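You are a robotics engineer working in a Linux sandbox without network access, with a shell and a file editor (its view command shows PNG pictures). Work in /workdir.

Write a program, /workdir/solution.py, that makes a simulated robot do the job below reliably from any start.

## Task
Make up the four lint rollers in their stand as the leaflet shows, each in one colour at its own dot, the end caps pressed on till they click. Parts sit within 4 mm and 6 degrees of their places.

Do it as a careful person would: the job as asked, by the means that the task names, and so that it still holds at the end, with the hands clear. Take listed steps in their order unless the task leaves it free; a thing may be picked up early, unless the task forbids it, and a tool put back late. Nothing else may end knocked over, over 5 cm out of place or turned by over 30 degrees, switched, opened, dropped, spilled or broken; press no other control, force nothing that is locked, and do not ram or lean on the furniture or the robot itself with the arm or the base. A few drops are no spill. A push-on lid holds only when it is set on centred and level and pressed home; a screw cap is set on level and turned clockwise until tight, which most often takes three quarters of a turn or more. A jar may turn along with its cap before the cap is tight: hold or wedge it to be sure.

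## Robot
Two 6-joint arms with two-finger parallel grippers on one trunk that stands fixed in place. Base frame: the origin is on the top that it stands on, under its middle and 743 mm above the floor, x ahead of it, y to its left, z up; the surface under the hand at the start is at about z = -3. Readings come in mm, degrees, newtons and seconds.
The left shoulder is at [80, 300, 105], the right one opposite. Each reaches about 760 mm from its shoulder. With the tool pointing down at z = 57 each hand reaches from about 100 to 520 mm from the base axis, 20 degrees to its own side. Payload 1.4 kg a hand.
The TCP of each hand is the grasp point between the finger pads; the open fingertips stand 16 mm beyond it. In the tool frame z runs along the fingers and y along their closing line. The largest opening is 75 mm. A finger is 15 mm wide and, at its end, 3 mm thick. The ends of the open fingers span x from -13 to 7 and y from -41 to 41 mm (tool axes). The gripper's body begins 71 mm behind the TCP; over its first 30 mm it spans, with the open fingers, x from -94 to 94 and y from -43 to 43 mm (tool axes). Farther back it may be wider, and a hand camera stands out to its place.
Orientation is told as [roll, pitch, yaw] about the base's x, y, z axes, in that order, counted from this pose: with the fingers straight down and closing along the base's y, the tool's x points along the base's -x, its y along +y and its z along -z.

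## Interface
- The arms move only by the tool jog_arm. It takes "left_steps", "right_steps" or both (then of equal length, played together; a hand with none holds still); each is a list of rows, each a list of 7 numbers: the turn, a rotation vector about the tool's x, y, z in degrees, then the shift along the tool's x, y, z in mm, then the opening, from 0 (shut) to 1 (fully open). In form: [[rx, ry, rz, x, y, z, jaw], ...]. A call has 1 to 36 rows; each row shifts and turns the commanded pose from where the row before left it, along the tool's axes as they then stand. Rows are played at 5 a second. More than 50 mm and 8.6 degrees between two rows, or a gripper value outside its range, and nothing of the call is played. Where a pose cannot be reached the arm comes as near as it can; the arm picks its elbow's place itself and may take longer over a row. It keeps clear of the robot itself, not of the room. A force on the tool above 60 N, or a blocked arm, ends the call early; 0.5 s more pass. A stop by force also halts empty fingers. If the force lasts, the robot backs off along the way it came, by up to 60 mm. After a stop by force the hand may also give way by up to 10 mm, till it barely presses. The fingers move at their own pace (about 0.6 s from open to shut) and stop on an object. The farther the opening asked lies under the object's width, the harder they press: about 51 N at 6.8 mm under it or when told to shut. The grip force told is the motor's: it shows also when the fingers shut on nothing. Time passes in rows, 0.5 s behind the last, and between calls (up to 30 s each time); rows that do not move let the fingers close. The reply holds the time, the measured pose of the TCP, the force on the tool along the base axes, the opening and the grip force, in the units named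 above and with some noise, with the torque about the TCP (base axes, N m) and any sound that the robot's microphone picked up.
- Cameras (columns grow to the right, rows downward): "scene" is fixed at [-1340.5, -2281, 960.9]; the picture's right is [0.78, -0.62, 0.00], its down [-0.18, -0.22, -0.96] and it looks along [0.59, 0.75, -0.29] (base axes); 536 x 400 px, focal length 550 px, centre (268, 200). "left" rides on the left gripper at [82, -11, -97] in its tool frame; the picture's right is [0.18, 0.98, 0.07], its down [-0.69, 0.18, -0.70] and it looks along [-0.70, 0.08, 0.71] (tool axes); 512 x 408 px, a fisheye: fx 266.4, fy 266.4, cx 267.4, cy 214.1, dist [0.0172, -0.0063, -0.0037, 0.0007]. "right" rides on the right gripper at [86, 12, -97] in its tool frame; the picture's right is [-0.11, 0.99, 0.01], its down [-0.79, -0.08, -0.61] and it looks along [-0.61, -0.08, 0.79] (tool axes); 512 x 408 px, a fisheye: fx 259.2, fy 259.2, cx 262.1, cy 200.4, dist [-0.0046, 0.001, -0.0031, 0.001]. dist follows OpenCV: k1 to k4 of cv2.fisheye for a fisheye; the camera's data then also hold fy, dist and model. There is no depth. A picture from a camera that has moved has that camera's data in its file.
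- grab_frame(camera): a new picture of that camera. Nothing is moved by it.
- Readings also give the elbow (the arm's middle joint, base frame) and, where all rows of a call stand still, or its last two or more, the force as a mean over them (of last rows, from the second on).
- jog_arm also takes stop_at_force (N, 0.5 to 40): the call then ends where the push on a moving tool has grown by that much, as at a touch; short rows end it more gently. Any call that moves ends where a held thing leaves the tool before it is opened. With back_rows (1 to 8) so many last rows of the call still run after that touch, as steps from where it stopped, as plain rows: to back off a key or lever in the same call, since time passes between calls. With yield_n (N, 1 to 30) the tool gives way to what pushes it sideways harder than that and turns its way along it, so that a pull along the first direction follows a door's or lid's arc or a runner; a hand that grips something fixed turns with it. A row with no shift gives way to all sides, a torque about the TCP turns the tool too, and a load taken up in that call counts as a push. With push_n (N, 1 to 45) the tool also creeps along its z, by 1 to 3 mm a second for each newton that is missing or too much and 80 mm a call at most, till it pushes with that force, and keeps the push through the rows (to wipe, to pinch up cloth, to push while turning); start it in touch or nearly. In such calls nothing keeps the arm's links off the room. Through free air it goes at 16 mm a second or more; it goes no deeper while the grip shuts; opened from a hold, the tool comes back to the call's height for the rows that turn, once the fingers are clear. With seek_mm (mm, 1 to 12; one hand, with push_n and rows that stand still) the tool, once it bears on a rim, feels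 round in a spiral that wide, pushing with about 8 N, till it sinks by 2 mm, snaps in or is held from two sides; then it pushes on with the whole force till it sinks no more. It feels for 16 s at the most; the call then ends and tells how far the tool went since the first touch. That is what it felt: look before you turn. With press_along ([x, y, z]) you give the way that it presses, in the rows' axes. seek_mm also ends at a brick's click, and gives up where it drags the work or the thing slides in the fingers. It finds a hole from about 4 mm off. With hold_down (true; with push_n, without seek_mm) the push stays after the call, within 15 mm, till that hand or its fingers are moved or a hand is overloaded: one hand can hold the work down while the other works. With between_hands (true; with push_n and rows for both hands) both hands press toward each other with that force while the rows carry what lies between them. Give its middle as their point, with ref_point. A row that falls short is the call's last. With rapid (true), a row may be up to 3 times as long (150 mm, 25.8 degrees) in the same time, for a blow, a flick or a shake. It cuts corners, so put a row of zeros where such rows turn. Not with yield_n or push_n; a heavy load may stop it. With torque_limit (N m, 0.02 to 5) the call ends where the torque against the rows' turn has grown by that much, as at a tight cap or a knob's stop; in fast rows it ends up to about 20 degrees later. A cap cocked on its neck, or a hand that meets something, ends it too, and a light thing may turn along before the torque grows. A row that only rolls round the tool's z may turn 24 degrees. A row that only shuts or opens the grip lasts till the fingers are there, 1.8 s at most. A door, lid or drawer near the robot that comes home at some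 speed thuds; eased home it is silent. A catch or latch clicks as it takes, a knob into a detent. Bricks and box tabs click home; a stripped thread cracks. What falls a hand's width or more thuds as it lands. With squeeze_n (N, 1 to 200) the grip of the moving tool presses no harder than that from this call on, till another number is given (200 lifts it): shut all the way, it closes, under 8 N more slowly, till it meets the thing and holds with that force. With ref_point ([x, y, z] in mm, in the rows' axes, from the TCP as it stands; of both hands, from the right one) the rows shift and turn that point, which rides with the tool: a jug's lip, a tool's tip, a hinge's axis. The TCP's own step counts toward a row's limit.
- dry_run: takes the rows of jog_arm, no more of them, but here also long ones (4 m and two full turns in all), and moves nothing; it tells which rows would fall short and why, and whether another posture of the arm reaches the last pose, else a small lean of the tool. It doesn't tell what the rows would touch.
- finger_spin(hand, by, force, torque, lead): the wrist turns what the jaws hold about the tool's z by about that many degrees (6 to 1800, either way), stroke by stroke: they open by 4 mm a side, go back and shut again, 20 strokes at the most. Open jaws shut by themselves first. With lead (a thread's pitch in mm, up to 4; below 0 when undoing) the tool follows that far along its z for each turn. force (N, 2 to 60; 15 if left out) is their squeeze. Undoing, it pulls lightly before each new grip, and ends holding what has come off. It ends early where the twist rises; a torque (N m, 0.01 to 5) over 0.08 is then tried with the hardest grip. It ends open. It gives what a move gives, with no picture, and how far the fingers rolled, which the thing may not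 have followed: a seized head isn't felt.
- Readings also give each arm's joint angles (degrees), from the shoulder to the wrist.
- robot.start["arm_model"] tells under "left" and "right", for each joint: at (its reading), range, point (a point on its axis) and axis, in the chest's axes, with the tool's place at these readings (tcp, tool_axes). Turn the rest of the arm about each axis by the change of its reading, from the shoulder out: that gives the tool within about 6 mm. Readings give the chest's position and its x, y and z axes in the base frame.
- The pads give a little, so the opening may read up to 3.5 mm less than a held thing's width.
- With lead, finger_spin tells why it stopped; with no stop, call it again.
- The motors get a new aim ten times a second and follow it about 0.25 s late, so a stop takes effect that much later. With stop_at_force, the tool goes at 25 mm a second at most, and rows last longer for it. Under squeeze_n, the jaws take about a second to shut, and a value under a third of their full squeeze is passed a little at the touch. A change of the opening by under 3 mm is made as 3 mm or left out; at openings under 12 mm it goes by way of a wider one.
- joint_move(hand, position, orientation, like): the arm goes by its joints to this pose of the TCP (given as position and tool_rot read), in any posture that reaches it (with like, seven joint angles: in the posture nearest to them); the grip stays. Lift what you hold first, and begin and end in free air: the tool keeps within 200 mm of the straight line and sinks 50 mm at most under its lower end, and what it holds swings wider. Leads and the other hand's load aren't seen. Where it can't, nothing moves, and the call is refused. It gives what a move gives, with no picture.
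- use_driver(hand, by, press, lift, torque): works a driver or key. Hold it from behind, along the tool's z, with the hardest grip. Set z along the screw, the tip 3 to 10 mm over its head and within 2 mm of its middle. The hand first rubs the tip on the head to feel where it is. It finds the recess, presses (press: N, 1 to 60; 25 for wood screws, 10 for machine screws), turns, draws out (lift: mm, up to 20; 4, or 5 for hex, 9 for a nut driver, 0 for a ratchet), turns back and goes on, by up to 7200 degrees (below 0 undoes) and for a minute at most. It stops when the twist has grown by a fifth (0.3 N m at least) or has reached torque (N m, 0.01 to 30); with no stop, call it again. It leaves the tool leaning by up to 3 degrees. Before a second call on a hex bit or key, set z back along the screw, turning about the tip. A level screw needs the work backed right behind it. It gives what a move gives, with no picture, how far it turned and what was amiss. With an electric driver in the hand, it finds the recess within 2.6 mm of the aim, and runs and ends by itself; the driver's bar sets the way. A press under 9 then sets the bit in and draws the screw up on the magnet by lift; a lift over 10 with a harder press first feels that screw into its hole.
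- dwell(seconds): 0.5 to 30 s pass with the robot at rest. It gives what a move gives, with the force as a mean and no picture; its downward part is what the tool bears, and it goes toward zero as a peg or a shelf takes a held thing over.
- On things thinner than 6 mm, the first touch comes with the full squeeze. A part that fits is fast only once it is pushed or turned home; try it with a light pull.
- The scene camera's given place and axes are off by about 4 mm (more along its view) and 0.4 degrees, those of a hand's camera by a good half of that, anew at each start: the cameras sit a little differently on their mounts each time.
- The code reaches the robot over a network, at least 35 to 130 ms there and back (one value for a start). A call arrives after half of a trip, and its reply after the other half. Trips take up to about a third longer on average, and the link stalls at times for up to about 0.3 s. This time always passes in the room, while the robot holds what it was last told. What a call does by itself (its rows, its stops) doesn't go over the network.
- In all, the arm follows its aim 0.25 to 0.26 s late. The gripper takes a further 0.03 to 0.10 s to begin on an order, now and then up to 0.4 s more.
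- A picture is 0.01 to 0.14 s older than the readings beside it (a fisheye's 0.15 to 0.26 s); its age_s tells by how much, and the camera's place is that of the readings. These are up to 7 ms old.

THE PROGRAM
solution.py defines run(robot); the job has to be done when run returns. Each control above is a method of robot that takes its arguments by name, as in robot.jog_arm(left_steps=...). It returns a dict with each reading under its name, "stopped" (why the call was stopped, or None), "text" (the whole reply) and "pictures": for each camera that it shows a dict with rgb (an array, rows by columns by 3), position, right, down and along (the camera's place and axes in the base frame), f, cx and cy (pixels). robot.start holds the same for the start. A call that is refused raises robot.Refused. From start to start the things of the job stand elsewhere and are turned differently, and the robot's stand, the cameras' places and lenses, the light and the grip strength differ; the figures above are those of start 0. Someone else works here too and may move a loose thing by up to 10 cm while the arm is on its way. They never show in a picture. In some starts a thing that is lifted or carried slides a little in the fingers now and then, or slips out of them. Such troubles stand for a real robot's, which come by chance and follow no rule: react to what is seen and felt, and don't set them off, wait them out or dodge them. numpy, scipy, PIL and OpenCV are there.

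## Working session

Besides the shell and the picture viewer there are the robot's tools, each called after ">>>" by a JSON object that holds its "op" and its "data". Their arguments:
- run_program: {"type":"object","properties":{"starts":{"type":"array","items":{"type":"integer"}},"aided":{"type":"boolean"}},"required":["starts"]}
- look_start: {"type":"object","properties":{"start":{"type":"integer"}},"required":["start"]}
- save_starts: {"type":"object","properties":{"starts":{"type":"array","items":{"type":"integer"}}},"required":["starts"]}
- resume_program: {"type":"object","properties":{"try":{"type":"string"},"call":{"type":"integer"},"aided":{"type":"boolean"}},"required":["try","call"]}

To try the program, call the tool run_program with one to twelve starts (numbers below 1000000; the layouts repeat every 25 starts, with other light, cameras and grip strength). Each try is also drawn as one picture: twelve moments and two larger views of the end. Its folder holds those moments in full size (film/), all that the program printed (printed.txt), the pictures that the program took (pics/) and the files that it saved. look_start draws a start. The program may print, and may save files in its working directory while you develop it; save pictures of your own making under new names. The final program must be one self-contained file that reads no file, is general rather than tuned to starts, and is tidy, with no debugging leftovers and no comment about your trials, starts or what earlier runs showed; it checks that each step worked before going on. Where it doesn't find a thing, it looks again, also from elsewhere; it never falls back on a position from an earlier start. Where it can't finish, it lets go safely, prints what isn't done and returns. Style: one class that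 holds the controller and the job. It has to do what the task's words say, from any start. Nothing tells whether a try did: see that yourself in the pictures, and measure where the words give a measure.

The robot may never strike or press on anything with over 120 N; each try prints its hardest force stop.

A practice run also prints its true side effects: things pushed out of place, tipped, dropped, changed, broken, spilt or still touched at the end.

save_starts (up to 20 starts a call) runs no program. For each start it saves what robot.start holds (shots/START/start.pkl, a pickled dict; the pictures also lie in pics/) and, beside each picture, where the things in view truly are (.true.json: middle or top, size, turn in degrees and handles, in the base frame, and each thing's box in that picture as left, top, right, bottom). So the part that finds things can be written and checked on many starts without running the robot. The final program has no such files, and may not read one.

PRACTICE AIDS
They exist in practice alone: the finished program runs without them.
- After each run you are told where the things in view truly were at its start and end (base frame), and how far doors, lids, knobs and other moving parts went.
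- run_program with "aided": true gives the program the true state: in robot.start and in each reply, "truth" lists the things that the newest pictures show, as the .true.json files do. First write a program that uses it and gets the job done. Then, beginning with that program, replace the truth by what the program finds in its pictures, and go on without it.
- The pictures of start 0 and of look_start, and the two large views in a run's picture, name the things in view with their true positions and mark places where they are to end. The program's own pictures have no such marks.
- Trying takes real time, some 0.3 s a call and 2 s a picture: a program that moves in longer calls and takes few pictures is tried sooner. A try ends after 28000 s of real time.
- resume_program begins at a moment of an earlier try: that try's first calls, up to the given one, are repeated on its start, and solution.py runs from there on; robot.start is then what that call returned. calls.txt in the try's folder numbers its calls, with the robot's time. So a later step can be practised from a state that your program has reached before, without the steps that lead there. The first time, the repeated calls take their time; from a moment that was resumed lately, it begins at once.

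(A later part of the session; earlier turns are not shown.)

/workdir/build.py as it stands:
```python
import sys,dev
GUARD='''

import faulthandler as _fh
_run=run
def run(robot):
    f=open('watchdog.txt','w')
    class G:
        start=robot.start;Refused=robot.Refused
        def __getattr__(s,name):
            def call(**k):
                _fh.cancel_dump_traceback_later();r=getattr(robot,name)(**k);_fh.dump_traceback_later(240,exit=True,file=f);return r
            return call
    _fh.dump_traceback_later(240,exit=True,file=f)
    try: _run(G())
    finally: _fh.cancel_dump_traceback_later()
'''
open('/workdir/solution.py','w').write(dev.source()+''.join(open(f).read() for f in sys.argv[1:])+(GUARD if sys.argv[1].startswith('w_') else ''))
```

View /workdir/tmp/a.png

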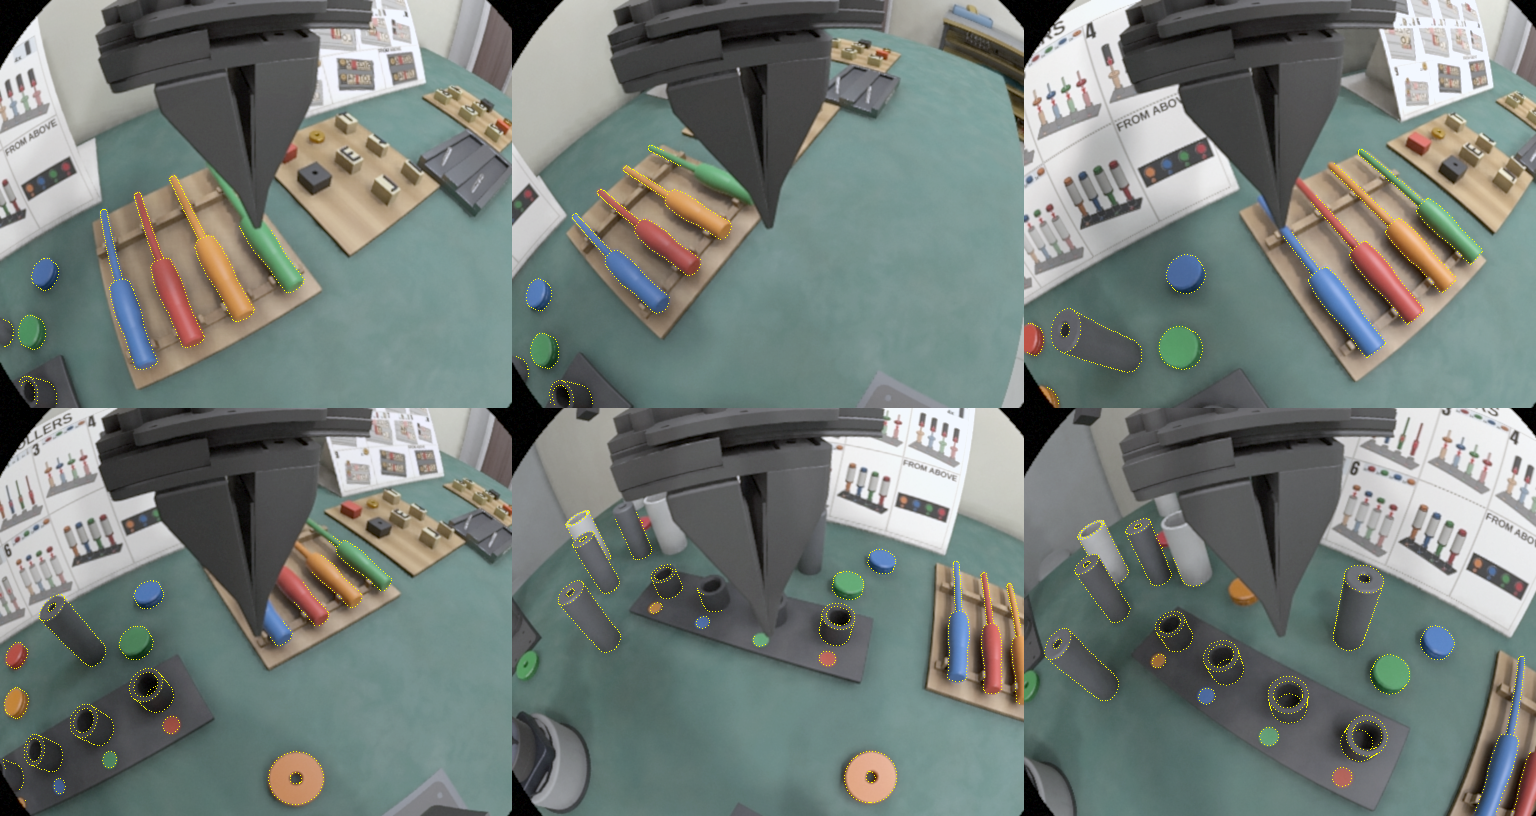

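```bash
cd /workdir; cat src/f_job.py
```

```text
    # ------------------------------------------------------------------------------------------ handling a part

    def watch(self):
        """Look with both cameras. For each thing's slot: True if one sees it, False if it is missing, else None."""
        first, second = (self.look(arm).seen for arm in sorted(self.arms.values(), key=lambda arm: not arm.held))
        return {slot: seen if second[slot] is None else seen or second[slot] for slot, seen in first.items()}

    def verify(self, thing):
        """Whether a thing is seen where it is believed to be, if need be from other viewpoints."""
        seen = self.watch()[thing.slot]
        for _ in range(2):
            view = not seen and self.look_at(self.middle(thing))
            seen = view.seen[thing.slot] if view else seen
        return seen

    def stand_by(self, arm, seat, placing, postures):
        """Take the other arm out of the way of this one's postures, to where it sees the seat from the side."""
        other = self.arms[OTHER[arm.hand]]
        mouth, heading = self.seat_pose(seat)[0] + Z * seat.entry, np.cross(placing.R[:, 1], Z)
        if not self.viewpoint(other, mouth, 210, 25, heading, np.vstack([postures, placing.postures, arm.q]), 25):
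            self.withdraw(other)

    def upended(self, thing):
        """A part's pose on its parent, counted from its other end."""
        return thing.p + thing.R[:, 2] * HEIGHT[thing.kind] * self.scale, thing.R @ turn(0, 180)

    def pick_up(self, arm, thing, picking):
        """Take a part from where it rests, looking at it on the way in, and lift it."""
        def grasp(back):
            p, R = self.pose(thing)
            return p + R @ (picking.p - back * picking.R[:, 2]), R @ picking.R

        planned, hover = grasp(0)[0], grasp(BACK_OFF[thing.kind])
        self.attempt = arm, picking.postures[0]
        arm.jaw = min(picking.width + GRASP_ROOM, FULL_OPENING)
        self.travel(arm, joint_angles(arm, *hover))
        for back, tolerance in ((14, 2.5), (0, 1.1)):
            view = self.study(self.still_picture(arm))
            seen, axis = view.seen[thing.slot], self.pose(thing)[1][:, 2]
            if seen and thing.kind == "cap" and self.top_side(thing, self.middle(thing), axis, [view]) @ axis < 0:
                self.put(thing, "lying", None, *self.upended(thing), np.ones(6))
                self.glide(arm, *hover)
                raise RuntimeError(f"the {thing.colour} cap lies the other way round")
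            if seen is False or (back and not seen) or length(grasp(0)[0] - planned) > 10:
                thing.missed += not seen
                self.glide(arm, *hover)
                raise RuntimeError(f"the {thing.colour} {thing.kind} is not where it was")
            if not self.settle(arm, *grasp(back), tolerance):
                self.glide(arm, *hover)
                raise RuntimeError(f"the hand does not get to the {thing.colour} {thing.kind}")
        self.set_jaws(arm, 0, SQUEEZE[thing.kind])
        if abs(arm.opening + 1 - picking.width) > 5:
            self.set_jaws(arm, picking.width + GRASP_ROOM)
            self.loosen(thing, 3)
            self.glide(arm, *hover)
            raise RuntimeError(f"the fingers did not close on the {thing.colour} {thing.kind}")
        if picking.upended:
            thing.p, thing.R = self.upended(thing)
        arm.held, arm.width, arm.origin = thing, picking.width, self.present_seat(thing)
        self.put(thing, "held", arm, *self.pose(thing), np.full(6, 0.2))
        self.loosen(thing, 1.2)
        thing.p[1] -= (thing.p - thing.R[:, 2] * (thing.p @ thing.R[:, 2]))[1]
        p, R = self.pose(arm)
        self.glide(arm, p + Z * LIFT, R)
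        self.check_hold(arm)

    def check_hold(self, arm):
        """Measure how a part sits in the fingers, where it may have tipped, or slid down or along its axis."""
        def support(p, slack):
            thing.p = p
            fit = self.fit_outline(view, thing, slack)
            return fit.support if fit else 0

        thing, view = arm.held, self.still_picture(arm)
        places = [thing.p] + [thing.p - way * slide for way in (thing.R[:, 2], self.pose(arm)[1][2])
                              for slide in np.arange(5, 0.15 * HEIGHT[thing.kind] + 10, 5)]
        supports = np.array([support(p, 1.5) for p in places])
        slid = supports.max() > max(supports[0] + 0.06, 0.45)
        tipped = supports[0] > support(places[0], 0) + 0.1
        thing.p = places[supports.argmax() if slid else 0]
        self.loosen(thing, 2 if slid or tipped else 0.5)
        if not self.study(view).seen[thing.slot]:
            self.measure_anew(thing, self.still_picture(arm))

    def measure_anew(self, thing, view):
        """Look for a held part well round where it is believed to be."""
        covariance = self.covariance.copy()
        self.loosen(thing, 3)
        if not self.track(view, thing, 4):
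            self.covariance = covariance

    def carrying_pose(self, arm, seat, placing, height, offset=0):
        """The tool pose that holds the part as it is to rest in a seat, this far above the seat."""
        p, R = self.seat_pose(seat)
        axes = align(placing.R @ arm.held.R[:, 2], R[:, 2]) @ placing.R
        return p + self.way_up(seat) * height + offset - axes @ arm.held.p, axes

    def offset_from(self, seat, thing):
        """How far a part's foot is above a seat, and its way aside from there."""
        offset, up = self.pose(thing)[0] - self.seat_pose(seat)[0], self.way_up(seat)
        return offset @ up, offset - up * (offset @ up)

    def line_up(self, arm, seat, placing, aside):
        """Bring the held part just over the mouth of its seat, in hops that get the joints past their friction."""
        bias = np.zeros(3)
        for hop in range(7):
            self.glide(arm, *self.carrying_pose(arm, seat, placing, seat.entry + 11, 4 * placing.R[:, 1]))
            self.glide(arm, *self.carrying_pose(arm, seat, placing, seat.entry + 3, aside + bias))
            miss = self.offset_from(seat, arm.held)[1] - aside
            if length(miss) < LINE_UP[arm.held.kind] * (1 + hop / 6):
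                return
            bias = np.clip(bias - 0.5 * miss, -3, 3)

    def stir(self, arm, seat, placing, height):
        """Lower a handle in a narrow spiral, so that it finds the hole under its socket's funnel."""
        shares = np.linspace(0, 1, 17)[1:]
        top = self.offset_from(seat, arm.held)[0]
        p, R = self.carrying_pose(arm, seat, placing, top + (height - top) * shares[:, None],
                                  turn(2, 720 * shares) @ X * np.minimum(12 - 12 * shares, 3)[:, None])
        self.drive(arm, joint_angles(arm, p, R[None]), free=False)

    def engage(self, arm, seat, placing):
        """Line the held part up with its seat and start it; where it catches, lift it and try again a bit aside."""
        def entered():
            height, aside = self.offset_from(seat, thing)
            return height < seat.entry - ENTERED[thing.kind] and length(aside) < 3.5

        thing, goal = arm.held, max(seat.entry - 11, 0)
        for attempt in range(14):
            self.glide(arm, *self.carrying_pose(arm, seat, placing, seat.entry + 9))
            if attempt % 3 == 2:
                self.measure_anew(thing, self.still_picture(self.arms[OTHER[arm.hand]]))
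            elif attempt:
                self.check_hold(arm)
            self.play(arm, [arm.command])
            seen = self.watch()
            if False in (seen[thing.slot], seen[seat.parent.slot]) and attempt < 2:
                continue
            if seat.parent.missed >= 3:
                break
            radius = 0.5 * LINE_UP[thing.kind] * np.sqrt(max(attempt - 1, 0))
            self.line_up(arm, seat, placing, turn(2, 137.5 * attempt) @ X * radius)
            p, R = self.pose(arm)
            self.glide(arm, p - (self.offset_from(seat, thing)[0] - goal) * self.way_up(seat), R, 4, free=False)
            if seat.rest == "socketed" and not entered():
                self.stir(arm, seat, placing, goal)
            self.shake(seat)
            if entered() and self.watch() and entered():
                return
        self.glide(arm, *self.carrying_pose(arm, seat, placing, seat.entry + ARRIVAL[thing.kind]))
        raise RuntimeError(f"the {thing.colour} {thing.kind} does not go on")

    def shake(self, seat):
        """What carries a seat may have shifted when it was touched."""
        self.loosen(self.stand, 0.15)
        for thing in self.roller(seat.parent):
            self.loosen(thing, 0.5)

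    def lower(self, arm, seat, placing):
        """Lower the held part toward its seat, as far as planned or as the arm reaches."""
        heights = np.arange(placing.slide - 1, self.offset_from(seat, arm.held)[0] - 2, 2)
        heights = [height for height in heights
                   if joint_room(arm, joint_angles(arm, *self.carrying_pose(arm, seat, placing, height))) > -4.5]
        for height in heights[::15][::-1]:
            self.glide(arm, *self.carrying_pose(arm, seat, placing, height), step=8, free=False)

    def back_off(self, arm, distance, upward):
        """Draw the open fingers away from a part: upward, or as nearly backward as the arm can."""
        p, R = self.pose(arm)
        goals = p + distance * unit(np.linspace(Z if upward else -R[:, 2], Z, 6))
        room = joint_room(arm, joint_angles(arm, goals, R[None]))
        self.glide(arm, goals[np.minimum(room, -3).argmax()], R)

    def set_down(self, arm, seat):
        """Bring the held part to a seat, lower it, let go and see that it sits there."""
        thing = arm.held
        placing = self.placing_as_held(arm, seat)
        if placing.merit == -np.inf:
            raise RuntimeError(f"the {thing.colour} {thing.kind} can't be brought to its seat as it is held")
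        self.attempt = arm, placing.postures[0]
        arrival = self.carrying_pose(arm, seat, placing, seat.entry + ARRIVAL[thing.kind])
        self.travel(arm, joint_angles(arm, *arrival))
        self.check_hold(arm)
        if seat.entry:
            if self.arms[OTHER[arm.hand]].watched is None:
                self.stand_by(arm, seat, placing, arm.q)
            self.engage(arm, seat, placing)
        self.lower(arm, seat, placing)
        self.set_jaws(arm, arm.width + RELEASE_ROOM)
        arm.held = None
        self.put(thing, seat.rest, seat.parent, *self.seat_pose(seat), LANDING[seat.rest])
        thing.seat = seat.name
        self.shake(seat)
        self.back_off(arm, BACK_OFF[thing.kind], placing.upward)
        self.play(arm, [arm.command])
        if not self.verify(thing):
            raise RuntimeError(f"the {thing.colour} {thing.kind} is not seen in its seat")
        if self.offset_from(seat, thing)[0] > 5:
            if seat.rest == "socketed":
                self.put(thing, "lying", None, *self.pose(thing), np.ones(6))
            raise RuntimeError(f"the {thing.colour} {thing.kind} is not down in its seat")

    def push_down(self, arm):
        """Push straight down with the fingertips, harder and harder till there is a click; True if there was one."""
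        def fingertips():
            p, R = self.read_pose(arm.hand)
            return p + R @ FINGERTIPS

        spot, chain, rest = fingertips(), arm_chain(AS_READ[arm.hand], arm.q), arm.command
        steering, commands, self.clicked = np.zeros(3), [rest], False
        try:
            for force in PUSHES:
                commands.append(rest + deflection(chain, spot, steering - Z * force))
                self.play(arm, np.linspace(*commands[-2:], 3)[1:])
                drift = (fingertips() - spot) * [1, 1, 0]
                if self.clicked or length(drift) > 14:
                    break
                steering -= 0.25 * drift
        except RuntimeError:
            commands = [rest]
        self.play(arm, commands[::-1])
        return self.clicked

    def press_on(self, cap):
        """Press a cap home with the shut fingertips on its middle."""
        def over_cap(height):
            p, R = self.pose(cap)
            return p + R[:, 2] * HEIGHT["cap"] * self.scale + Z * height - pressing.R @ FINGERTIPS, pressing.R

        seat = self.seat(*cap.seat)
        arm, pressing = self.best_pressing(cap)
        self.attempt = arm, pressing.postures[0]
        self.stand_by(arm, seat, pressing, arm.q)
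        arm.jaw = 0
        self.travel(arm, joint_angles(arm, *over_cap(28)))
        self.study(self.still_picture(arm))
        self.glide(arm, *over_cap(10))
        self.play(arm, [arm.command])
        if not self.watch()[cap.slot]:
            raise RuntimeError(f"the {cap.colour} cap is not on its roller")
        if not self.settle(arm, *over_cap(4), 1.0, FINGERTIPS):
            raise RuntimeError(f"the fingertips do not get to the {cap.colour} cap")
        self.glide(arm, *over_cap(-3), free=False)
        cap.home = self.push_down(arm)
        self.glide(arm, *over_cap(28), free=False)
        self.shake(seat)
        self.covariance[cap.slot + 2, cap.slot + 2] += 9
        self.play(arm, [arm.command])
        self.watch()
        if not cap.home:
            raise RuntimeError(f"the {cap.colour} cap did not click")

    def slide_stand(self):
        """Slide the empty stand a little, by its end socket, away from an arm that has no room to work there."""
        def grasp(p, R, height=0):
            return p + R @ socket + Z * height, R @ pinching.R

        stand, width = self.stand, 2 * RADIUS["socket"] * self.scale
        end = 3 * self.elbow_room(*self.pose(stand))[::3].argmin()
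        socket = (socket_place(end) + Z * (HEIGHT["socket"] - 5)) * self.scale
        arm, pinching = self.best_pinching(socket)
        self.attempt = arm, pinching.postures[0]
        self.withdraw(self.arms[OTHER[arm.hand]])
        arm.jaw = width + GRASP_ROOM
        self.travel(arm, joint_angles(arm, *grasp(*self.pose(stand), LIFT)))
        if not self.study(self.still_picture(arm)).seen[stand.slot]:
            stand.missed += 1
            raise RuntimeError("the stand is not where it was")
        self.glide(arm, *grasp(*self.pose(stand), 30))
        if self.settle(arm, *grasp(*self.pose(stand)), 2):
            stand.slid, before = True, self.pose(arm)[0]
            self.set_jaws(arm, 0, SQUEEZE["handle"])
            self.glide(arm, *grasp(*self.dragged(socket, self.best_drag(socket))), step=5, free=False)
            shift = (self.pose(arm)[0] - before) * [1, 1, 0]
            self.put(stand, "standing", None, *self.dragged(socket, shift), [5, 5, 9, 0.02, 0.02, 3])
            self.set_jaws(arm, width + GRASP_ROOM)
        self.back_off(arm, LIFT, True)
        if not stand.slid or not self.verify(stand):
            raise RuntimeError("the stand is not seen in its new place")

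    # ------------------------------------------------------------------------------------------ the whole job

    def lacking(self, kind):
        """The colours of the rollers that don't have their part of this kind yet."""
        return [colour for colour in COLOURS
                if not self.occupant(kind, colour) or self.occupant(kind, colour).colour not in (colour, "grey")]

    def stand_is_cramped(self):
        return (not self.stand.slid and len(self.free_sockets()) == 4
                and self.elbow_room(*self.pose(self.stand)).min() < ELBOW_ROOM)

    def loose_caps(self):
        return [thing for thing in self.things if thing.kind == "cap" and thing.seat and not thing.home]

    def carry_out(self, move):
        self.stand_by(move.arm, move.seat, move.placing, move.picking.postures)
        self.pick_up(move.arm, move.thing, move.picking)
        self.set_down(move.arm, move.seat)

    def put_back(self, arm):
        """Free a hand after a setback: set down what it still holds, or note that this has slipped out."""
        thing = arm.held
        if arm.opening < arm.width - 6:
            self.lose(thing)
            arm.held = None
            return
        seats = [arm.origin] + self.spare_seats(thing)
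        seats.sort(key=lambda seat: seat.rest == "lying" and thing.kind != "handle")
        for fall, seat in product((0, 30), seats):
            placing = self.placing_as_held(arm, seat)
            if placing.merit > -np.inf and (seat.entry or placing.slide <= fall):
                self.set_down(arm, seat)
                return
        raise RuntimeError(f"there is no place to set down the {thing.colour} {thing.kind}")

    def inspect(self):
        """Look at each roller once more; True if nothing is missing from any."""
        for colour in COLOURS:
            self.look_at(self.seat_pose(self.seat("core", colour))[0] + Z * 60)
        return all(thing.missed < 2 for thing in self.things)

    def work(self):
        """Fit the parts in the leaflet's order, and take up again after each setback."""
        self.survey()
        setbacks = 0
        for _ in range(70):
            self.attempt = None
            try:
                for arm in self.arms.values():
                    if arm.held:
                        self.put_back(arm)
                self.search()
                kind = next((kind for kind in ORDER if self.lacking(kind)), None)
                if self.stand_is_cramped() and setbacks < 5:
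                    self.slide_stand()
                elif self.loose_caps():
                    self.press_on(self.loose_caps()[0])
                elif kind:
                    self.carry_out(self.next_move(kind, self.lacking(kind)))
                elif self.inspect():
                    return
            except (RuntimeError, self.robot.Refused) as setback:
                print("Setback:", setback)
                if self.attempt:
                    self.attempt[0].failures.append(self.attempt[1])
                setbacks += SETBACKS / 2 if str(setback).startswith("not found") else 1
                if setbacks > SETBACKS:
                    raise

    def run(self):
        """Do the job; in any case end with the hands empty and clear, and tell what isn't done."""
        try:
            self.work()
        except (RuntimeError, self.robot.Refused) as error:
            print("Stopped:", error)
        for arm in 2 * list(self.arms.values()):
            try:
                if arm.held:
                    self.put_back(arm)
                self.withdraw(arm)
            except (RuntimeError, self.robot.Refused) as error:
                print("While clearing away:", error)
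        undone = [f"no {kind} at {', '.join(self.lacking(kind))}" for kind in ORDER if self.lacking(kind)]
        undone += [f"the {cap.colour} cap has not clicked" for cap in self.loose_caps()]
        print("Not done: " + "; ".join(undone) if undone else "All four rollers are made up.")
```

```bash
cd /workdir; cat src/e_plan.py; cat w_dev.py; cat mk.sh main.py
```

```text
    # ------------------------------------------------------------------------------------------ planning

    def part(self, kind, colour):
        return next(thing for thing in self.things if (thing.kind, thing.colour) == (kind, colour))

    def roller(self, carrier):
        """A handle and the parts on it; nothing for any other carrier."""
        return [thing for thing in self.things
                if carrier and carrier.kind == "handle" and (thing is carrier or thing.parent is carrier)]

    def seat(self, kind, colour):
        """Where this kind of part belongs on the roller of a colour, and how far above that it starts to engage."""
        if kind == "handle":
            place = socket_place(self.stand.order.index(colour)) + Z * SEAT_HEIGHT[kind]
            parent, rest = self.stand, "socketed"
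        else:
            place, parent, rest = Z * SEAT_HEIGHT[kind], self.part("handle", colour), "threaded"
        return Record(name=(kind, colour), parent=parent, rest=rest, place=place, entry=ENTRY[kind] * self.scale)

    def seat_pose(self, seat):
        if seat.parent is None:
            return seat.place + Z * self.bench, seat.axes
        p, R = self.pose(seat.parent)
        return p + R @ seat.place * self.scale, R

    def way_up(self, seat):
        """The direction from which a part comes to a seat."""
        return self.seat_pose(seat)[1][:, 2] if seat.entry else Z

    @staticmethod
    def bench_seat(rest, place, axes):
        return Record(name=None, parent=None, rest=rest, place=place, axes=axes, entry=0)

    def present_seat(self, thing):
        return self.seat(*thing.seat) if thing.seat else self.bench_seat(thing.rest, thing.p - Z * self.bench, thing.R)

    def occupant(self, kind, colour):
        return next((thing for thing in self.located() if thing.seat == (kind, colour)), None)

    def bare_spots(self, offsets, radius):
        """Spots of the bench, the best first, that have this much room round each of some offsets from them."""
        points = BENCH_GRID[::10, ::10].reshape(-1, 1, 3) + offsets
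        bare = on_map(self.bare, points).min(1) > 0.6
        points = points[bare & (np.abs(points[:, 0] - offsets[0] - X * 300) < [220, 300, 1]).all(1)]
        spots = points[:, 0] - offsets[0]
        room = np.min([distance(points + Z * (self.bench + 5), *shape)
                       for distance, shape, _ in self.surroundings(self.arms["left"]).shapes], (0, 2))
        chosen = []
        for i in np.argsort(length(spots - X * 300) / 8 - np.minimum(room, 100)):
            if room[i] > radius and all(length(spots[i] - spot) > 55 for spot in chosen):
                chosen.append(spots[i])
        return chosen

    def free_sockets(self):
        return [self.seat("handle", colour) for colour in COLOURS if not self.occupant("handle", colour)]

    def spare_seats(self, thing):
        """Where a part can wait for another grip: a handle in a free socket, any other part standing on the bench.

        What isn't upright may also be laid on its side, by way of which a cap is turned over, or upside down.
        """
        kind, upright = thing.kind, self.pose(thing)[1][2, 2]
        room, height = RADIUS[kind] + 18, HEIGHT[kind] * self.scale
        spots = [] if kind == "handle" else self.bare_spots([0 * Z], room)[:12]
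        seats = [self.bench_seat("standing", spot, np.eye(3)) for spot in spots]
        seats += self.free_sockets() if kind == "handle" else []
        for R in turn(2, np.arange(0, 360, 30)) @ turn(1, LYING_SLANT) if upright < 0.9 or not seats else []:
            line = np.outer(np.linspace(0, height, 8) - min(GRIP_BULGE * self.scale, height), R[:, 2])
            seats += [self.bench_seat("lying", spot + line[0] + Z * (RADIUS[kind] * self.scale + 1), R)
                      for spot in self.bare_spots(line * [1, 1, 0], room)[:1 if kind == "handle" else 4]]
        return seats + [self.bench_seat("lying", spot + Z * height, turn(1, 180)) for spot in spots if upright < -0.5]

    def grips(self, thing):
        """Ways to hold a part: tool poses in its frame, with its width there and how awkward each is."""
        kind, upright, ways = thing.kind, self.pose(thing)[1][2, 2], []
        if kind in DISCS:
            for lean in [-25, -18, -10, 0, *range(10, 50, 5)] + [-45, -38, 50, 60, 75, 90] * int(upright < 0.9):
                ahead, _, up = tool_axes(0, lean)
                pinch = [1.5 + lean / 9, 0, min(16, 23 - lean / 7)]
                point = Z * (HEIGHT[kind] / 5 - np.min(FINGER[0] @ up)) - X * (ahead @ pinch)
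                ways.append((point, lean, RADIUS[kind], abs(lean - 35) / 60))
                if upright < -0.5 and -25 <= lean <= 50:
                    ways.append((Z * HEIGHT[kind] * self.scale - point, lean - 180, RADIUS[kind], 0))
            ways += [(Z * HEIGHT[kind] / 2 - 10 * tool_axes(0, lean)[:, 2], lean, RADIUS[kind], 1)
                     for lean in (-120, -105, -90, -75, -60, 105, 120, 135) if abs(upright) < 0.9]
        elif kind == "handle":
            for height, radius, cost in ((GRIP_BULGE, RADIUS[kind], 0), (112, ROD_RADIUS, 0.7),
                                         (185, ROD_RADIUS, 1.2)):
                ways += [(Z * height * self.scale - 6 * tool_axes(0, lean)[:, 2], lean, radius, cost)
                         for lean in (-105, -90, -75, -60, *range(20, 105, 5), 115, 130)]
        else:
            leans = [-20, 0, 20, 32, 42, 50, 58, 65, 72] + [-80, -65, -52, -42, 81, 90] * int(upright < 0.9)
            ways = [(Z * height * self.scale, lean, RADIUS[kind], abs(height - 55) / 70 + abs(lean - 45) / 80)
                    for height in (45, 60, 75, 90) for lean in leans]
        points, leans, radii, costs = map(np.array, zip(*ways))
        return Record(p=points, R=tool_axes(0 * leans, leans), width=2 * radii * self.scale, cost=costs)

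    def rate(self, arm, p, R, opening, near):
        """Merit and postures of candidate motions, each a row of points with one rotation; -inf if impossible."""
        q = joint_angles(arm, p, R[..., None, :, :])
        room = joint_room(arm, q).min(-1)
        merit, able = np.full(room.shape, -np.inf), (room > -2) & (np.abs(R[..., 2, 1]) < 0.35)
        if able.any():
            balls, around = gripper_balls(min(opening, FULL_OPENING), arm.mount[0]), self.surroundings(arm, near, [])
            gap = self.clearance(arm, q[able].reshape(-1, 6), balls, around, True).reshape(able.sum(), -1).min(1)
            twist = np.abs(q[able][:, 0, 4:]) @ [1 / 200, 1 / 400] + 30 * R[able][:, 2, 1] ** 2
            ease = 1.5 * np.sqrt(np.clip(gap / 16, 0, 1)) + 0.8 * np.sqrt(np.clip(room[able] / 10, 0, 1)) - twist
            cramped = np.maximum([3 - gap, 1 - room[able], (STRETCHED - q[able][..., 2].min(1)) / 20], 0).sum(0)
            failed = sum(np.exp(-(length(q[able][:, 0] - posture) / 18) ** 2) for posture in arm.failures)
            merit[able] = np.where(gap > -2, ease - cramped - failed, -np.inf)
        return merit, q

    @staticmethod
    def approaches(arm, p, axis, step):
        """Frames round a part's axis; the first has a level y, for an upright part across the arm's line of reach."""
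        return frames_about(axis, p - FOOT[arm.hand] - Z * p[2] if abs(axis[2]) > 0.99 else -Z, step)

    def pickings(self, arm, thing, grips):
        """For each grip, the best way for an arm to take a part where it now rests; some may be taken by either end."""
        p, R = self.pose(thing)
        ends = [1] if thing.kind in ("handle", "cap") else [end for end in (1, -1) if end * R[2, 2] > -0.7]
        frames = np.vstack([self.approaches(arm, p, end * R[:, 2], 10) for end in ends])
        upended = np.repeat(ends, 36) < 0
        feet = p + np.outer(upended, R[:, 2]) * HEIGHT[thing.kind] * self.scale
        points, tools = feet + np.einsum("fij,gj->gfi", frames, grips.p), frames @ grips.R[:, None]
        back = tools[..., 2] * BACK_OFF[thing.kind]
        motions = np.stack([points, points - back / 2, points - back, points + Z * LIFT / 2, points + Z * LIFT], 2)
        merit, q = self.rate(arm, motions, tools, grips.width.max() + GRASP_ROOM, [thing.slot])
        return [Record(merit=merit[g, f] - grips.cost[g], postures=q[g, f], width=grips.width[g], upended=upended[f],
                       p=(points[g, f] - p) @ R, R=R.T @ tools[g, f]) for g, f in enumerate(merit.argmax(1))]

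    def placings(self, arm, thing, grips, seat, step=6, falls=(0,)):
        """For each grip, the best way for an arm to bring a part to a seat and to leave it, backward or upward.

        Where the hand can't go all the way down, the part slides the last bit by itself.
        """
        p, R = self.seat_pose(seat)
        frames = self.approaches(arm, p, R[:, 2], step)
        points, tools = p + np.einsum("fij,gj->gfi", frames, grips.p), frames @ grips.R[:, None]
        near = [other.slot for other in [thing] + self.roller(seat.parent)]
        slides, best = SLIDES[thing.kind] if seat.entry else falls, [Record(merit=-np.inf)] * len(points)
        for upward, slide in product((False, True), slides):
            cost = (slide - slides[0]) / 25 + 0.8 * upward
            if max(placing.merit for placing in best) + cost > 3.3:
                continue
            lowest, away = points + Z * slide, (Z if upward else -tools[..., 2]) * BACK_OFF[thing.kind]
            way_down = np.linspace(lowest, points + Z * (seat.entry + ARRIVAL[thing.kind]), 4, axis=2)
            motions = np.concatenate([way_down, np.stack([lowest + away / 2, lowest + away], 2)], 2)
            merit, q = self.rate(arm, motions, tools, grips.width.max() + RELEASE_ROOM, near)
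            for g, f in enumerate(merit.argmax(1)):
                if merit[g, f] - cost > best[g].merit:
                    best[g] = Record(merit=merit[g, f] - cost, postures=q[g, f], R=tools[g, f], slide=slide,
                                     upward=upward)
        return best

    def placing_as_held(self, arm, seat):
        axis = arm.held.R[:, 2]
        R = frames_about(axis, np.cross(Y, axis), 360)[0]
        grip = Record(p=-arm.held.p[None] @ R, R=R.T[None], width=np.array([arm.width]))
        return self.placings(arm, arm.held, grip, seat, step=2, falls=(0, 6, 15, 30))[0]

    def best_pressing(self, cap):
        """The arm and the way to press on a cap that load the wrist least and leave its joints room to push."""
        top = self.pose(cap)[0] + Z * HEIGHT["cap"] * self.scale
        R = tool_axes(*np.mgrid[0:360:5, 10:64:2].reshape(2, -1))
        motions = (top - R @ FINGERTIPS)[:, None] + np.outer([0, 28], Z)
        near = [thing.slot for thing in self.roller(cap.parent)]
        ways = []
        for arm in self.arms.values():
            merit, q = self.rate(arm, motions, R, 0, near)
            for i in np.flatnonzero(merit > -np.inf):
                lead = deflection(arm_chain(arm, q[i, 0]), top, -Z * 30)
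                lack = max(q[i, 0, 3] + lead[3] - JOINT_STOPS[1, 3], 0)
                ways.append((merit[i] - length(lead) / 8 - lack / 3, arm, Record(R=R[i], postures=q[i])))
        if not ways:
            raise RuntimeError(f"neither arm can press on the {cap.colour} cap")
        return max(ways, key=lambda way: way[0])[1:]

    def elbow_room(self, p, R):
        """How far each socket is from the nearer of the arms' columns, for one or many poses of the stand."""
        return np.min([[length((p + R @ socket_place(i) * self.scale - foot)[..., :2]) for i in range(4)]
                       for foot in FOOT.values()], 0)

    def dragged(self, socket, shift):
        """The stand's pose(s) when it is dragged by a socket at one end: it swings about a point toward the other."""
        p, R = self.pose(self.stand)
        lever = 1.67 * socket[0] * R[:, 0]
        axes = turn(2, np.degrees(np.arctan2(np.cross(lever, shift)[..., 2], (lever + shift) @ lever))) @ R
        return p + R @ socket + shift - axes @ socket, axes

    def best_drag(self, socket):
        """The shift of a socket that gives the arms room, while the stand stays near its place and meets nothing."""
        shifts = np.mgrid[-72:73:6, -72:73:6, :1].reshape(3, -1).T
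        p, R = self.dragged(socket, shifts * np.linspace(0, 1, 4)[:, None, None])
        plate = np.array(list(product(np.linspace(-1, 1, 17), (-1, 0, 1), [1]))) * STAND_HALF * self.scale
        points = p[:, :, None] + plate @ R.swapaxes(2, 3)
        self.stand.rest = None
        shapes = self.surroundings(self.arms["left"]).shapes
        self.stand.rest = "standing"
        gaps = np.array([distance(points, *shape).min(2) for distance, shape, _ in shapes])
        allowed = ((gaps >= np.minimum(gaps[:, :1] - 1, 10)).all((0, 1)) & (length(p[-1] - p[0]) < 36)
                   & (angle_between(R[-1, ..., 0], R[0, ..., 0]) < 20))
        merit = (np.minimum(self.elbow_room(p[-1], R[-1]).min(0), ELBOW_ROOM + 32) - length(shifts) / 10
                 - np.sum(np.maximum(35 - gaps[:, -1], 0) ** 2, 0) / 50)
        return shifts[np.where(allowed, merit, -np.inf).argmax()]

    def best_pinching(self, socket):
        """The arm and the tool's rotation, in the stand's frame, with which to pinch a socket and drag the stand."""
        axes, ways = tool_axes(*np.mgrid[0:360:5, 0:40:5].reshape(2, -1)), []
        stages = self.pose(self.stand), self.dragged(socket, self.best_drag(socket))
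        for arm in self.arms.values():
            (first, q), (last, _) = (self.rate(arm, p + R @ socket + np.outer([0, LIFT], Z), R @ axes,
                                               2 * RADIUS["socket"] + GRASP_ROOM, [self.stand.slot]) for p, R in stages)
            i = np.argmax(first + last)
            ways.append((first[i] + last[i], arm, Record(R=axes[i], postures=q[i])))
        if max(way[0] for way in ways) == -np.inf:
            raise RuntimeError("neither arm can slide the stand")
        return max(ways, key=lambda way: way[0])[1:]

    def best_move(self, things, seat):
        """The best way to bring one of some like parts to a seat with one grip; None if there is none."""
        grips, moves = self.grips(things[0]), []
        for arm in self.arms.values():
            pickings = [self.pickings(arm, thing, grips) for thing in things]
            able = np.flatnonzero(np.max([[picking.merit for picking in row] for row in pickings], 0) > -np.inf)
            if len(able):
                placings = self.placings(arm, things[0], Record(p=grips.p[able], R=grips.R[able], width=grips.width),
                                         seat)
                moves += [Record(merit=row[g].merit + placing.merit, arm=arm, thing=thing, seat=seat, picking=row[g],
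                                 placing=placing) for thing, row in zip(things, pickings)
                          for g, placing in zip(able, placings)]
        return max((move for move in moves if move.merit > -np.inf), key=lambda move: move.merit, default=None)

    def best_relay(self, thing, goal):
        """The best move to a spare seat from which a part can go on toward its goal; None if there is none."""
        relays, before = [], dict(vars(thing))
        for seat in self.spare_seats(thing):
            lying = seat.rest == "lying"
            move = not (lying and any(relay.seat.entry and relay.merit > -1 for relay in relays)) and self.best_move(
                [thing], seat)
            if move:
                thing.parent, thing.rest, (thing.p, thing.R) = None, seat.rest, self.seat_pose(seat)
                onward = [self.best_move([thing], stage) for stage in [goal] + lying * self.free_sockets()]
                vars(thing).update(before)
                if any(onward) or thing.rest == "lying":
                    then = max((step.merit for step in onward if step), default=move.merit - 12)
                    move.merit = min(move.merit, then) - 1 - 2.5 * lying
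                    relays.append(move)
        return max(relays, key=lambda move: move.merit, default=None)

    def next_move(self, kind, colours):
        """What to move next so that the rollers of these colours get their part of this kind."""
        direct, awkward = [], []
        free = [colour for colour in colours if not self.occupant(kind, colour)]
        for colour in free or colours:
            things = [thing for thing in self.located() if thing.kind == kind
                      and (thing.colour == colour or (thing.colour == "grey" and not thing.seat))]
            move = self.best_move(things, self.seat(kind, colour)) if free else None
            direct += [move] if move else []
            awkward += [] if move and move.merit > EASY else [(thing, colour, move) for thing in things]
        easy = [move for move in direct if move.merit > EASY]
        if kind != "handle" and easy:
            return min(easy, key=lambda move: move.merit)
        for thing, colour, move in awkward:
            relay = self.best_relay(thing, self.seat(kind, colour))
            if relay and (not move or relay.merit > move.merit):
                return relay
            if move and thing.seat:
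                return move
        fair = [move for move in direct if move.merit > 0]
        if fair:
            return max(fair, key=lambda move: (bool(move.thing.seat),
                                               length(self.seat_pose(move.seat)[0] - SHOULDER[move.arm.hand])))
        for thing, colour, move in awkward:
            move = (not move or move.picking.merit < 0) and self.clearing_move(thing) or move
            if move:
                return move
        raise RuntimeError(f"neither arm can bring the {thing.colour} {kind} to its place")

    def clearing_move(self, thing):
        """A move that takes away a part that stands in the way of this one; None if there is none."""
        p = self.pose(thing)[0]
        others = [other for other in self.located() if other.rest == "standing" and other.kind in ORDER
                  and other is not thing and length(other.p - p) < 170]
        for other in sorted(others, key=lambda other: length(other.p - p) - HEIGHT[other.kind]):
            for seat in self.spare_seats(other):
                move = length(seat.place - p) > 170 and self.best_move([other], seat)
                if move and move.merit > 0:
                    return move
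        return None

import pickle,time,traceback,os
np.set_printoptions(precision=2,suppress=True,linewidth=200)
GONE=set();DEAD=set();TRIES=[];CAP=2400;DR=[];SETBACKS=3;RESUME=None;DROP=0;DROPPED=set();DRNG=np.random.default_rng()
class Proxy:
    def __init__(s,robot): s.r=robot;s.n=0;s.start=robot.start;s.Refused=robot.Refused
    def __getattr__(s,name):
        def call(**k):
            s.n+=1
            if s.n>CAP: raise ValueError('call cap')
            r=getattr(s.r,name)(**k)
            extra=[l for l in r['text'].split('\n') if l and not l.startswith(('t:','left_','right_','chest','left joints','right joints','stops so'))] if name!='grab_frame' else []
            if extra: P('  !!',name,*extra)
            return r
        return call
def P(*a): print(RB.n,*a,file=LOG,flush=True)
def nm(t): return t.colour[0]+t.kind+(str(t.slot//6%4) if t.colour=='grey' else '')
class Dev(RollerJob):
    def picture(s,arm):
        pic=s.robot.grab_frame(camera=arm.hand)['pictures'][arm.hand];rb=s.robot;s.robot=Record(grab_frame=lambda camera:{'pictures':{camera:pic}})
        v=super().picture(arm);s.robot=rb;v.n=RB.n
        if len(SV)<22 and not RESUME:
            SV.append(dict(h=arm.hand,r=s.reading,pic=pic,slack=arm.slack))
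            if len(SV)==22: pickle.dump(dict(log=SV,start=RB.start),open('log.pkl','wb'))
        else: pickle.dump((s.state(False),arm.hand,pic),open('v%04d.pkl'%RB.n,'wb'))
        return v
    def state(s,full=True): return {k:v for k,v in vars(s).items() if k!='robot' and (full or k not in('bare','foreign'))}
    def survey(s):
        if RESUME:
            return
        super().survey();P('SURVEY bench %.1f scale %.3f'%(s.bench,s.scale),'missing',[nm(t) for t in s.things if not t.rest])
    def study(s,v):
        super().study(v);h=[a.held for a in s.arms.values() if a.held]
        P('  look',v.arm.hand,'seen',sum(x is True for x in v.seen.values()),'missed',*[nm(t) for t in s.things if v.seen.get(t.slot) is False],
          *([('| held',v.seen[h[0].slot]),h[0].p,h[0].R[:,2]] if h else []));return v
    def carry_out(s,m):
        pickle.dump(s.state(),open('c%04d.pkl'%RB.n,'wb'))
        P('MOVE t=%.0f real=%.0f'%(s.reading['t'],time.time()-T0),nm(m.thing),m.arm.hand,m.seat.name or m.seat.place,'merit %.1f lean %.0f h %.0f slide %d'%(m.merit,angle_between(m.picking.R[:,2],-Z),m.picking.p[2],m.placing.slide),m.thing.p.round(),m.placing.postures[0].round())
        try: super().carry_out(m)
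        except RuntimeError as e: P('SETBACK',e,[f.name for f in traceback.extract_tb(e.__traceback__)]);raise
        P(' placed',*s.offset_from(m.seat,m.thing),'tilt %.1f'%angle_between(s.pose(m.thing)[1][:,2],Z))
    def drive(s,arm,path,free=True):
        t=arm.held
        if DROP and t and free and len(path)>=9 and t.slot not in DROPPED:
            DROPPED.add(t.slot)
            if DRNG.random()<DROP*dict(handle=.6,ring=.7,core=.8,refill=.8,cap=1)[t.kind]:
                k=DRNG.integers(4,min(len(path)-2,11));P('DROP',nm(t),arm_chain(arm,path[k+1]).p.round());jog=RB.r.jog_arm;jaw=min(arm.width+14,75)/75
                def drop(**kw):
                    for r in kw[arm.hand+'_steps'][k:]: r[6]=jaw
                    RB.n+=1;return jog(**kw)
                RB.jog_arm=drop
                try: super().drive(arm,path[:k+4],False)
                finally: del RB.jog_arm
                s.set_jaws(arm,0)
        q0=arm.q.copy();super().drive(arm,path,free);DR.append((RB.n,arm.hand,arm.held and arm.held.kind,free,q0,path[-1]-s.joint_errors(arm,path[-1]),arm.command.copy(),arm.q.copy()))
    def locate_missing(s,views):
        m=s.missing();super().locate_missing(views)
        if len(m)<8: P('FOUND',*[(nm(t),t.rest,*([(s.middle(t)-Z*s.bench).round(),t.R[:,2]] if t.rest else [])) for t in m])
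    def search(s,*a):
        try: super().search(*a)
        except RuntimeError as e:
            P('SETBACK',e,[f.name for f in traceback.extract_tb(e.__traceback__)])
            if not str(e).startswith('not found'): raise
            for t in s.missing(): P('FOUND GIVE UP',nm(t));GONE.add(t.slot);DEAD.add(t.colour)
    def lacking(s,kind): return [c for c in super().lacking(kind) if c not in DEAD]
    def missing(s,*k): return [t for t in super().missing(*k) if t.slot not in GONE]
    def next_move(s,kind,colours):
        try:
            m=super().next_move(kind,colours);TRIES.append(m.thing.slot)
            if TRIES.count(m.thing.slot)>9: raise RuntimeError('too many tries '+nm(m.thing))
            return m
        except (RuntimeError,IndexError) as e:
            pickle.dump(s.state(),open('c%04d.pkl'%RB.n,'wb'));P('FOUND GIVE UP',kind,colours,e)
            if DROP: DEAD.update([m.thing.colour] if 'tries' in str(e) and m.thing.colour!='grey' else colours)
            raise RuntimeError(str(e))
    def slide_stand(s):
        pickle.dump(s.state(),open('c%04d.pkl'%RB.n,'wb'));a=s.pose(s.stand)
        try: super().slide_stand()
        finally: b=s.pose(s.stand);P('FOUND slide',s.elbow_room(*a).round(),s.elbow_room(*b).round(),(b[0]-a[0]).round(),rotation_vector(b[1]@a[1].T)[2].round())
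    def stir(s,*a): P(' STIR');super().stir(*a)
    def push_down(s,arm):
        s.pushing=True;r=super().push_down(arm);s.pushing=False;return r
    def press_on(s,cap):
        pickle.dump(s.state(),open('c%04d.pkl'%RB.n,'wb'));P('PRESS',cap.colour)
        try: super().press_on(cap)
        except RuntimeError as e: P('SETBACK',e,[f.name for f in traceback.extract_tb(e.__traceback__)]);raise
    def play(s,arm,*a,**k):
        super().play(arm,*a,**k)
        if getattr(s,'pushing',0): p,R=s.read_pose(arm.hand);P('   push',(p+R@FINGERTIPS).round(1),s.reading[arm.hand+'_contact_force'],(arm.command-arm.q).round(1),arm.command[3].round())
    def set_jaws(s,arm,*a):
        super().set_jaws(arm,*a);P(' jaws',np.array(a),arm.opening,s.reading[arm.hand+'_gripper_force'])
    def glide(s,arm,p,R,*a,**k):
        super().glide(arm,p,R,*a,**k);P('   glide',p.round(1),'err',(s.pose(arm)[0]-p).round(1),'F',s.reading[arm.hand+'_contact_force'])
    def offset_from(s,seat,thing):
        r=super().offset_from(seat,thing);P('    over mouth %.1f'%(r[0]-seat.entry),r[1][:2]);return r
def run(robot):
    global RB,LOG,SV,T0
    RB,LOG,SV,T0=Proxy(robot),open('log.txt','w'),[],time.time()
    if RESUME:
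        import base64,zlib
        j=Dev.__new__(Dev);j.robot=RB;vars(j).update(pickle.loads(zlib.decompress(base64.b64decode(CKPT))));RB.n=int(RESUME[-8:-4])
        for t in j.things: vars(t).setdefault('last_place',None)
        P('RESUME',[j.read_pose(h)[0]-robot.start[h+'_position'] for h in SIDE if h+'_position' in robot.start])
    else: j=Dev(RB)
    global DRNG;DRNG=np.random.default_rng(int(abs(robot.start['left_position'][0]+robot.start['right_position'][2])*10))
    try: j.run() if hasattr(j,'run') else j.work()
    except Exception as e: P(traceback.format_exc());print('EXC',repr(e))
    pickle.dump(j.state(),open('c%04d.pkl'%RB.n,'wb'));pickle.dump(DR,open('drives.pkl','wb'));P('END real=%.0f'%(time.time()-T0))
#!/bin/bash
# mk.sh [run_start call] : build the logging version, optionally resuming from a checkpoint
cd /workdir; python build.py w_dev.py
[ -n "$1" ] && sed -i "s#RESUME=None#RESUME='/workdir/runs/$1/c$(printf %04d $2).pkl'#" solution.py
[ -n "$1" ] && python -c "import base64,zlib;print('CKPT=%r'%base64.b64encode(zlib.compress(open('runs/$1/c%04d.pkl'%$2,'rb').read())))" >> solution.py
[ -n "$SB" ] && sed -i "s#SETBACKS=3;#SETBACKS=$SB;#" solution.py
[ -n "$DROP" ] && sed -i "s#;DROP=0;#;DROP=$DROP;#" solution.py
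python -c "import solution" && grep -o "SETBACKS=[0-9]*;.*" solution.py


def run(robot):
    RollerJob(robot).run()
```

```bash
cd /workdir; export OMP_NUM_THREADS=1; head -12 fake.py; timeout 400 python fake.py 1 2>&1 | tail -8; SB=16 ./mk.sh
```

```text
"""Kinematics-only stand-in for the robot, with perfect perception, to test planning."""
from dev import *
import json,os,traceback
S=load()
class Robot:
    class Refused(Exception): pass
    def __init__(s,start):
        s.start=start;s.r=dict(start);s.calls=s.rows=s.pics=0;s.width={'left':0,'right':0}
        s.P={h:(np.array(start[h+'_position']),S.Rotation.from_euler('xyz',start[h+'_tool_rot'],degrees=True).as_matrix()@S.TOOL_DOWN) for h in S.SIDE}
    def reply(s):
        s.calls+=1
        for h,(p,R) in s.P.items():
cap l4.6 lean 35 h 20 slide 0 2.3 [-1. 19. 24. 14.  0. -0.] [-55. -22.  11.  66.   1.   0.]
press left [-55. -19.   6.  70.   0.  -0.] 34.0 [-0.06  5.08  6.97 17.37  0.08  0.  ]
cap l4.6 lean 35 h 20 slide 0 2.3 [-11.  -3.  48.  10.   0.  -0.] [-68.   8. -15.  62.   1.   0.]
press right [ 57. -14.   2.  71.  -2.  -2.] 32.0 [ 0.07  5.36  6.82 15.89  0.34 -0.  ]
cap *l2.6 lean 18 h 20 slide 0 1.3 [ 46.  -1.  48.  61.   4. -16.] [-19.  15.  30.  63.   0.   0.]
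cap l4.3 lean 35 h 20 slide 0 2.0 [  0. -28.  63.  43.  32.  65.] [-63.  -8.   1.  62.   1.   0.]
press left [-63.  -1. -10.  72.   2.   1.] 30.0 [-0.08  6.54  6.69 14.43 -0.2   0.  ]
1 58s 679 3364 room 205 | *r2.4 l4.1 r3.2 r3.6 r3.1 | r3.1 l3.3 r3.4 l3.5 | r4.2 l4.2 l4.1 r3.0 | l4.2 l4.1 l4.3 l3.9 | l3.7 l4.6 l4.6 *l2.6 l4.3
SETBACKS=16;RESUME=None;DROP=0;DROPPED=set();DRNG=np.random.default_rng()
```

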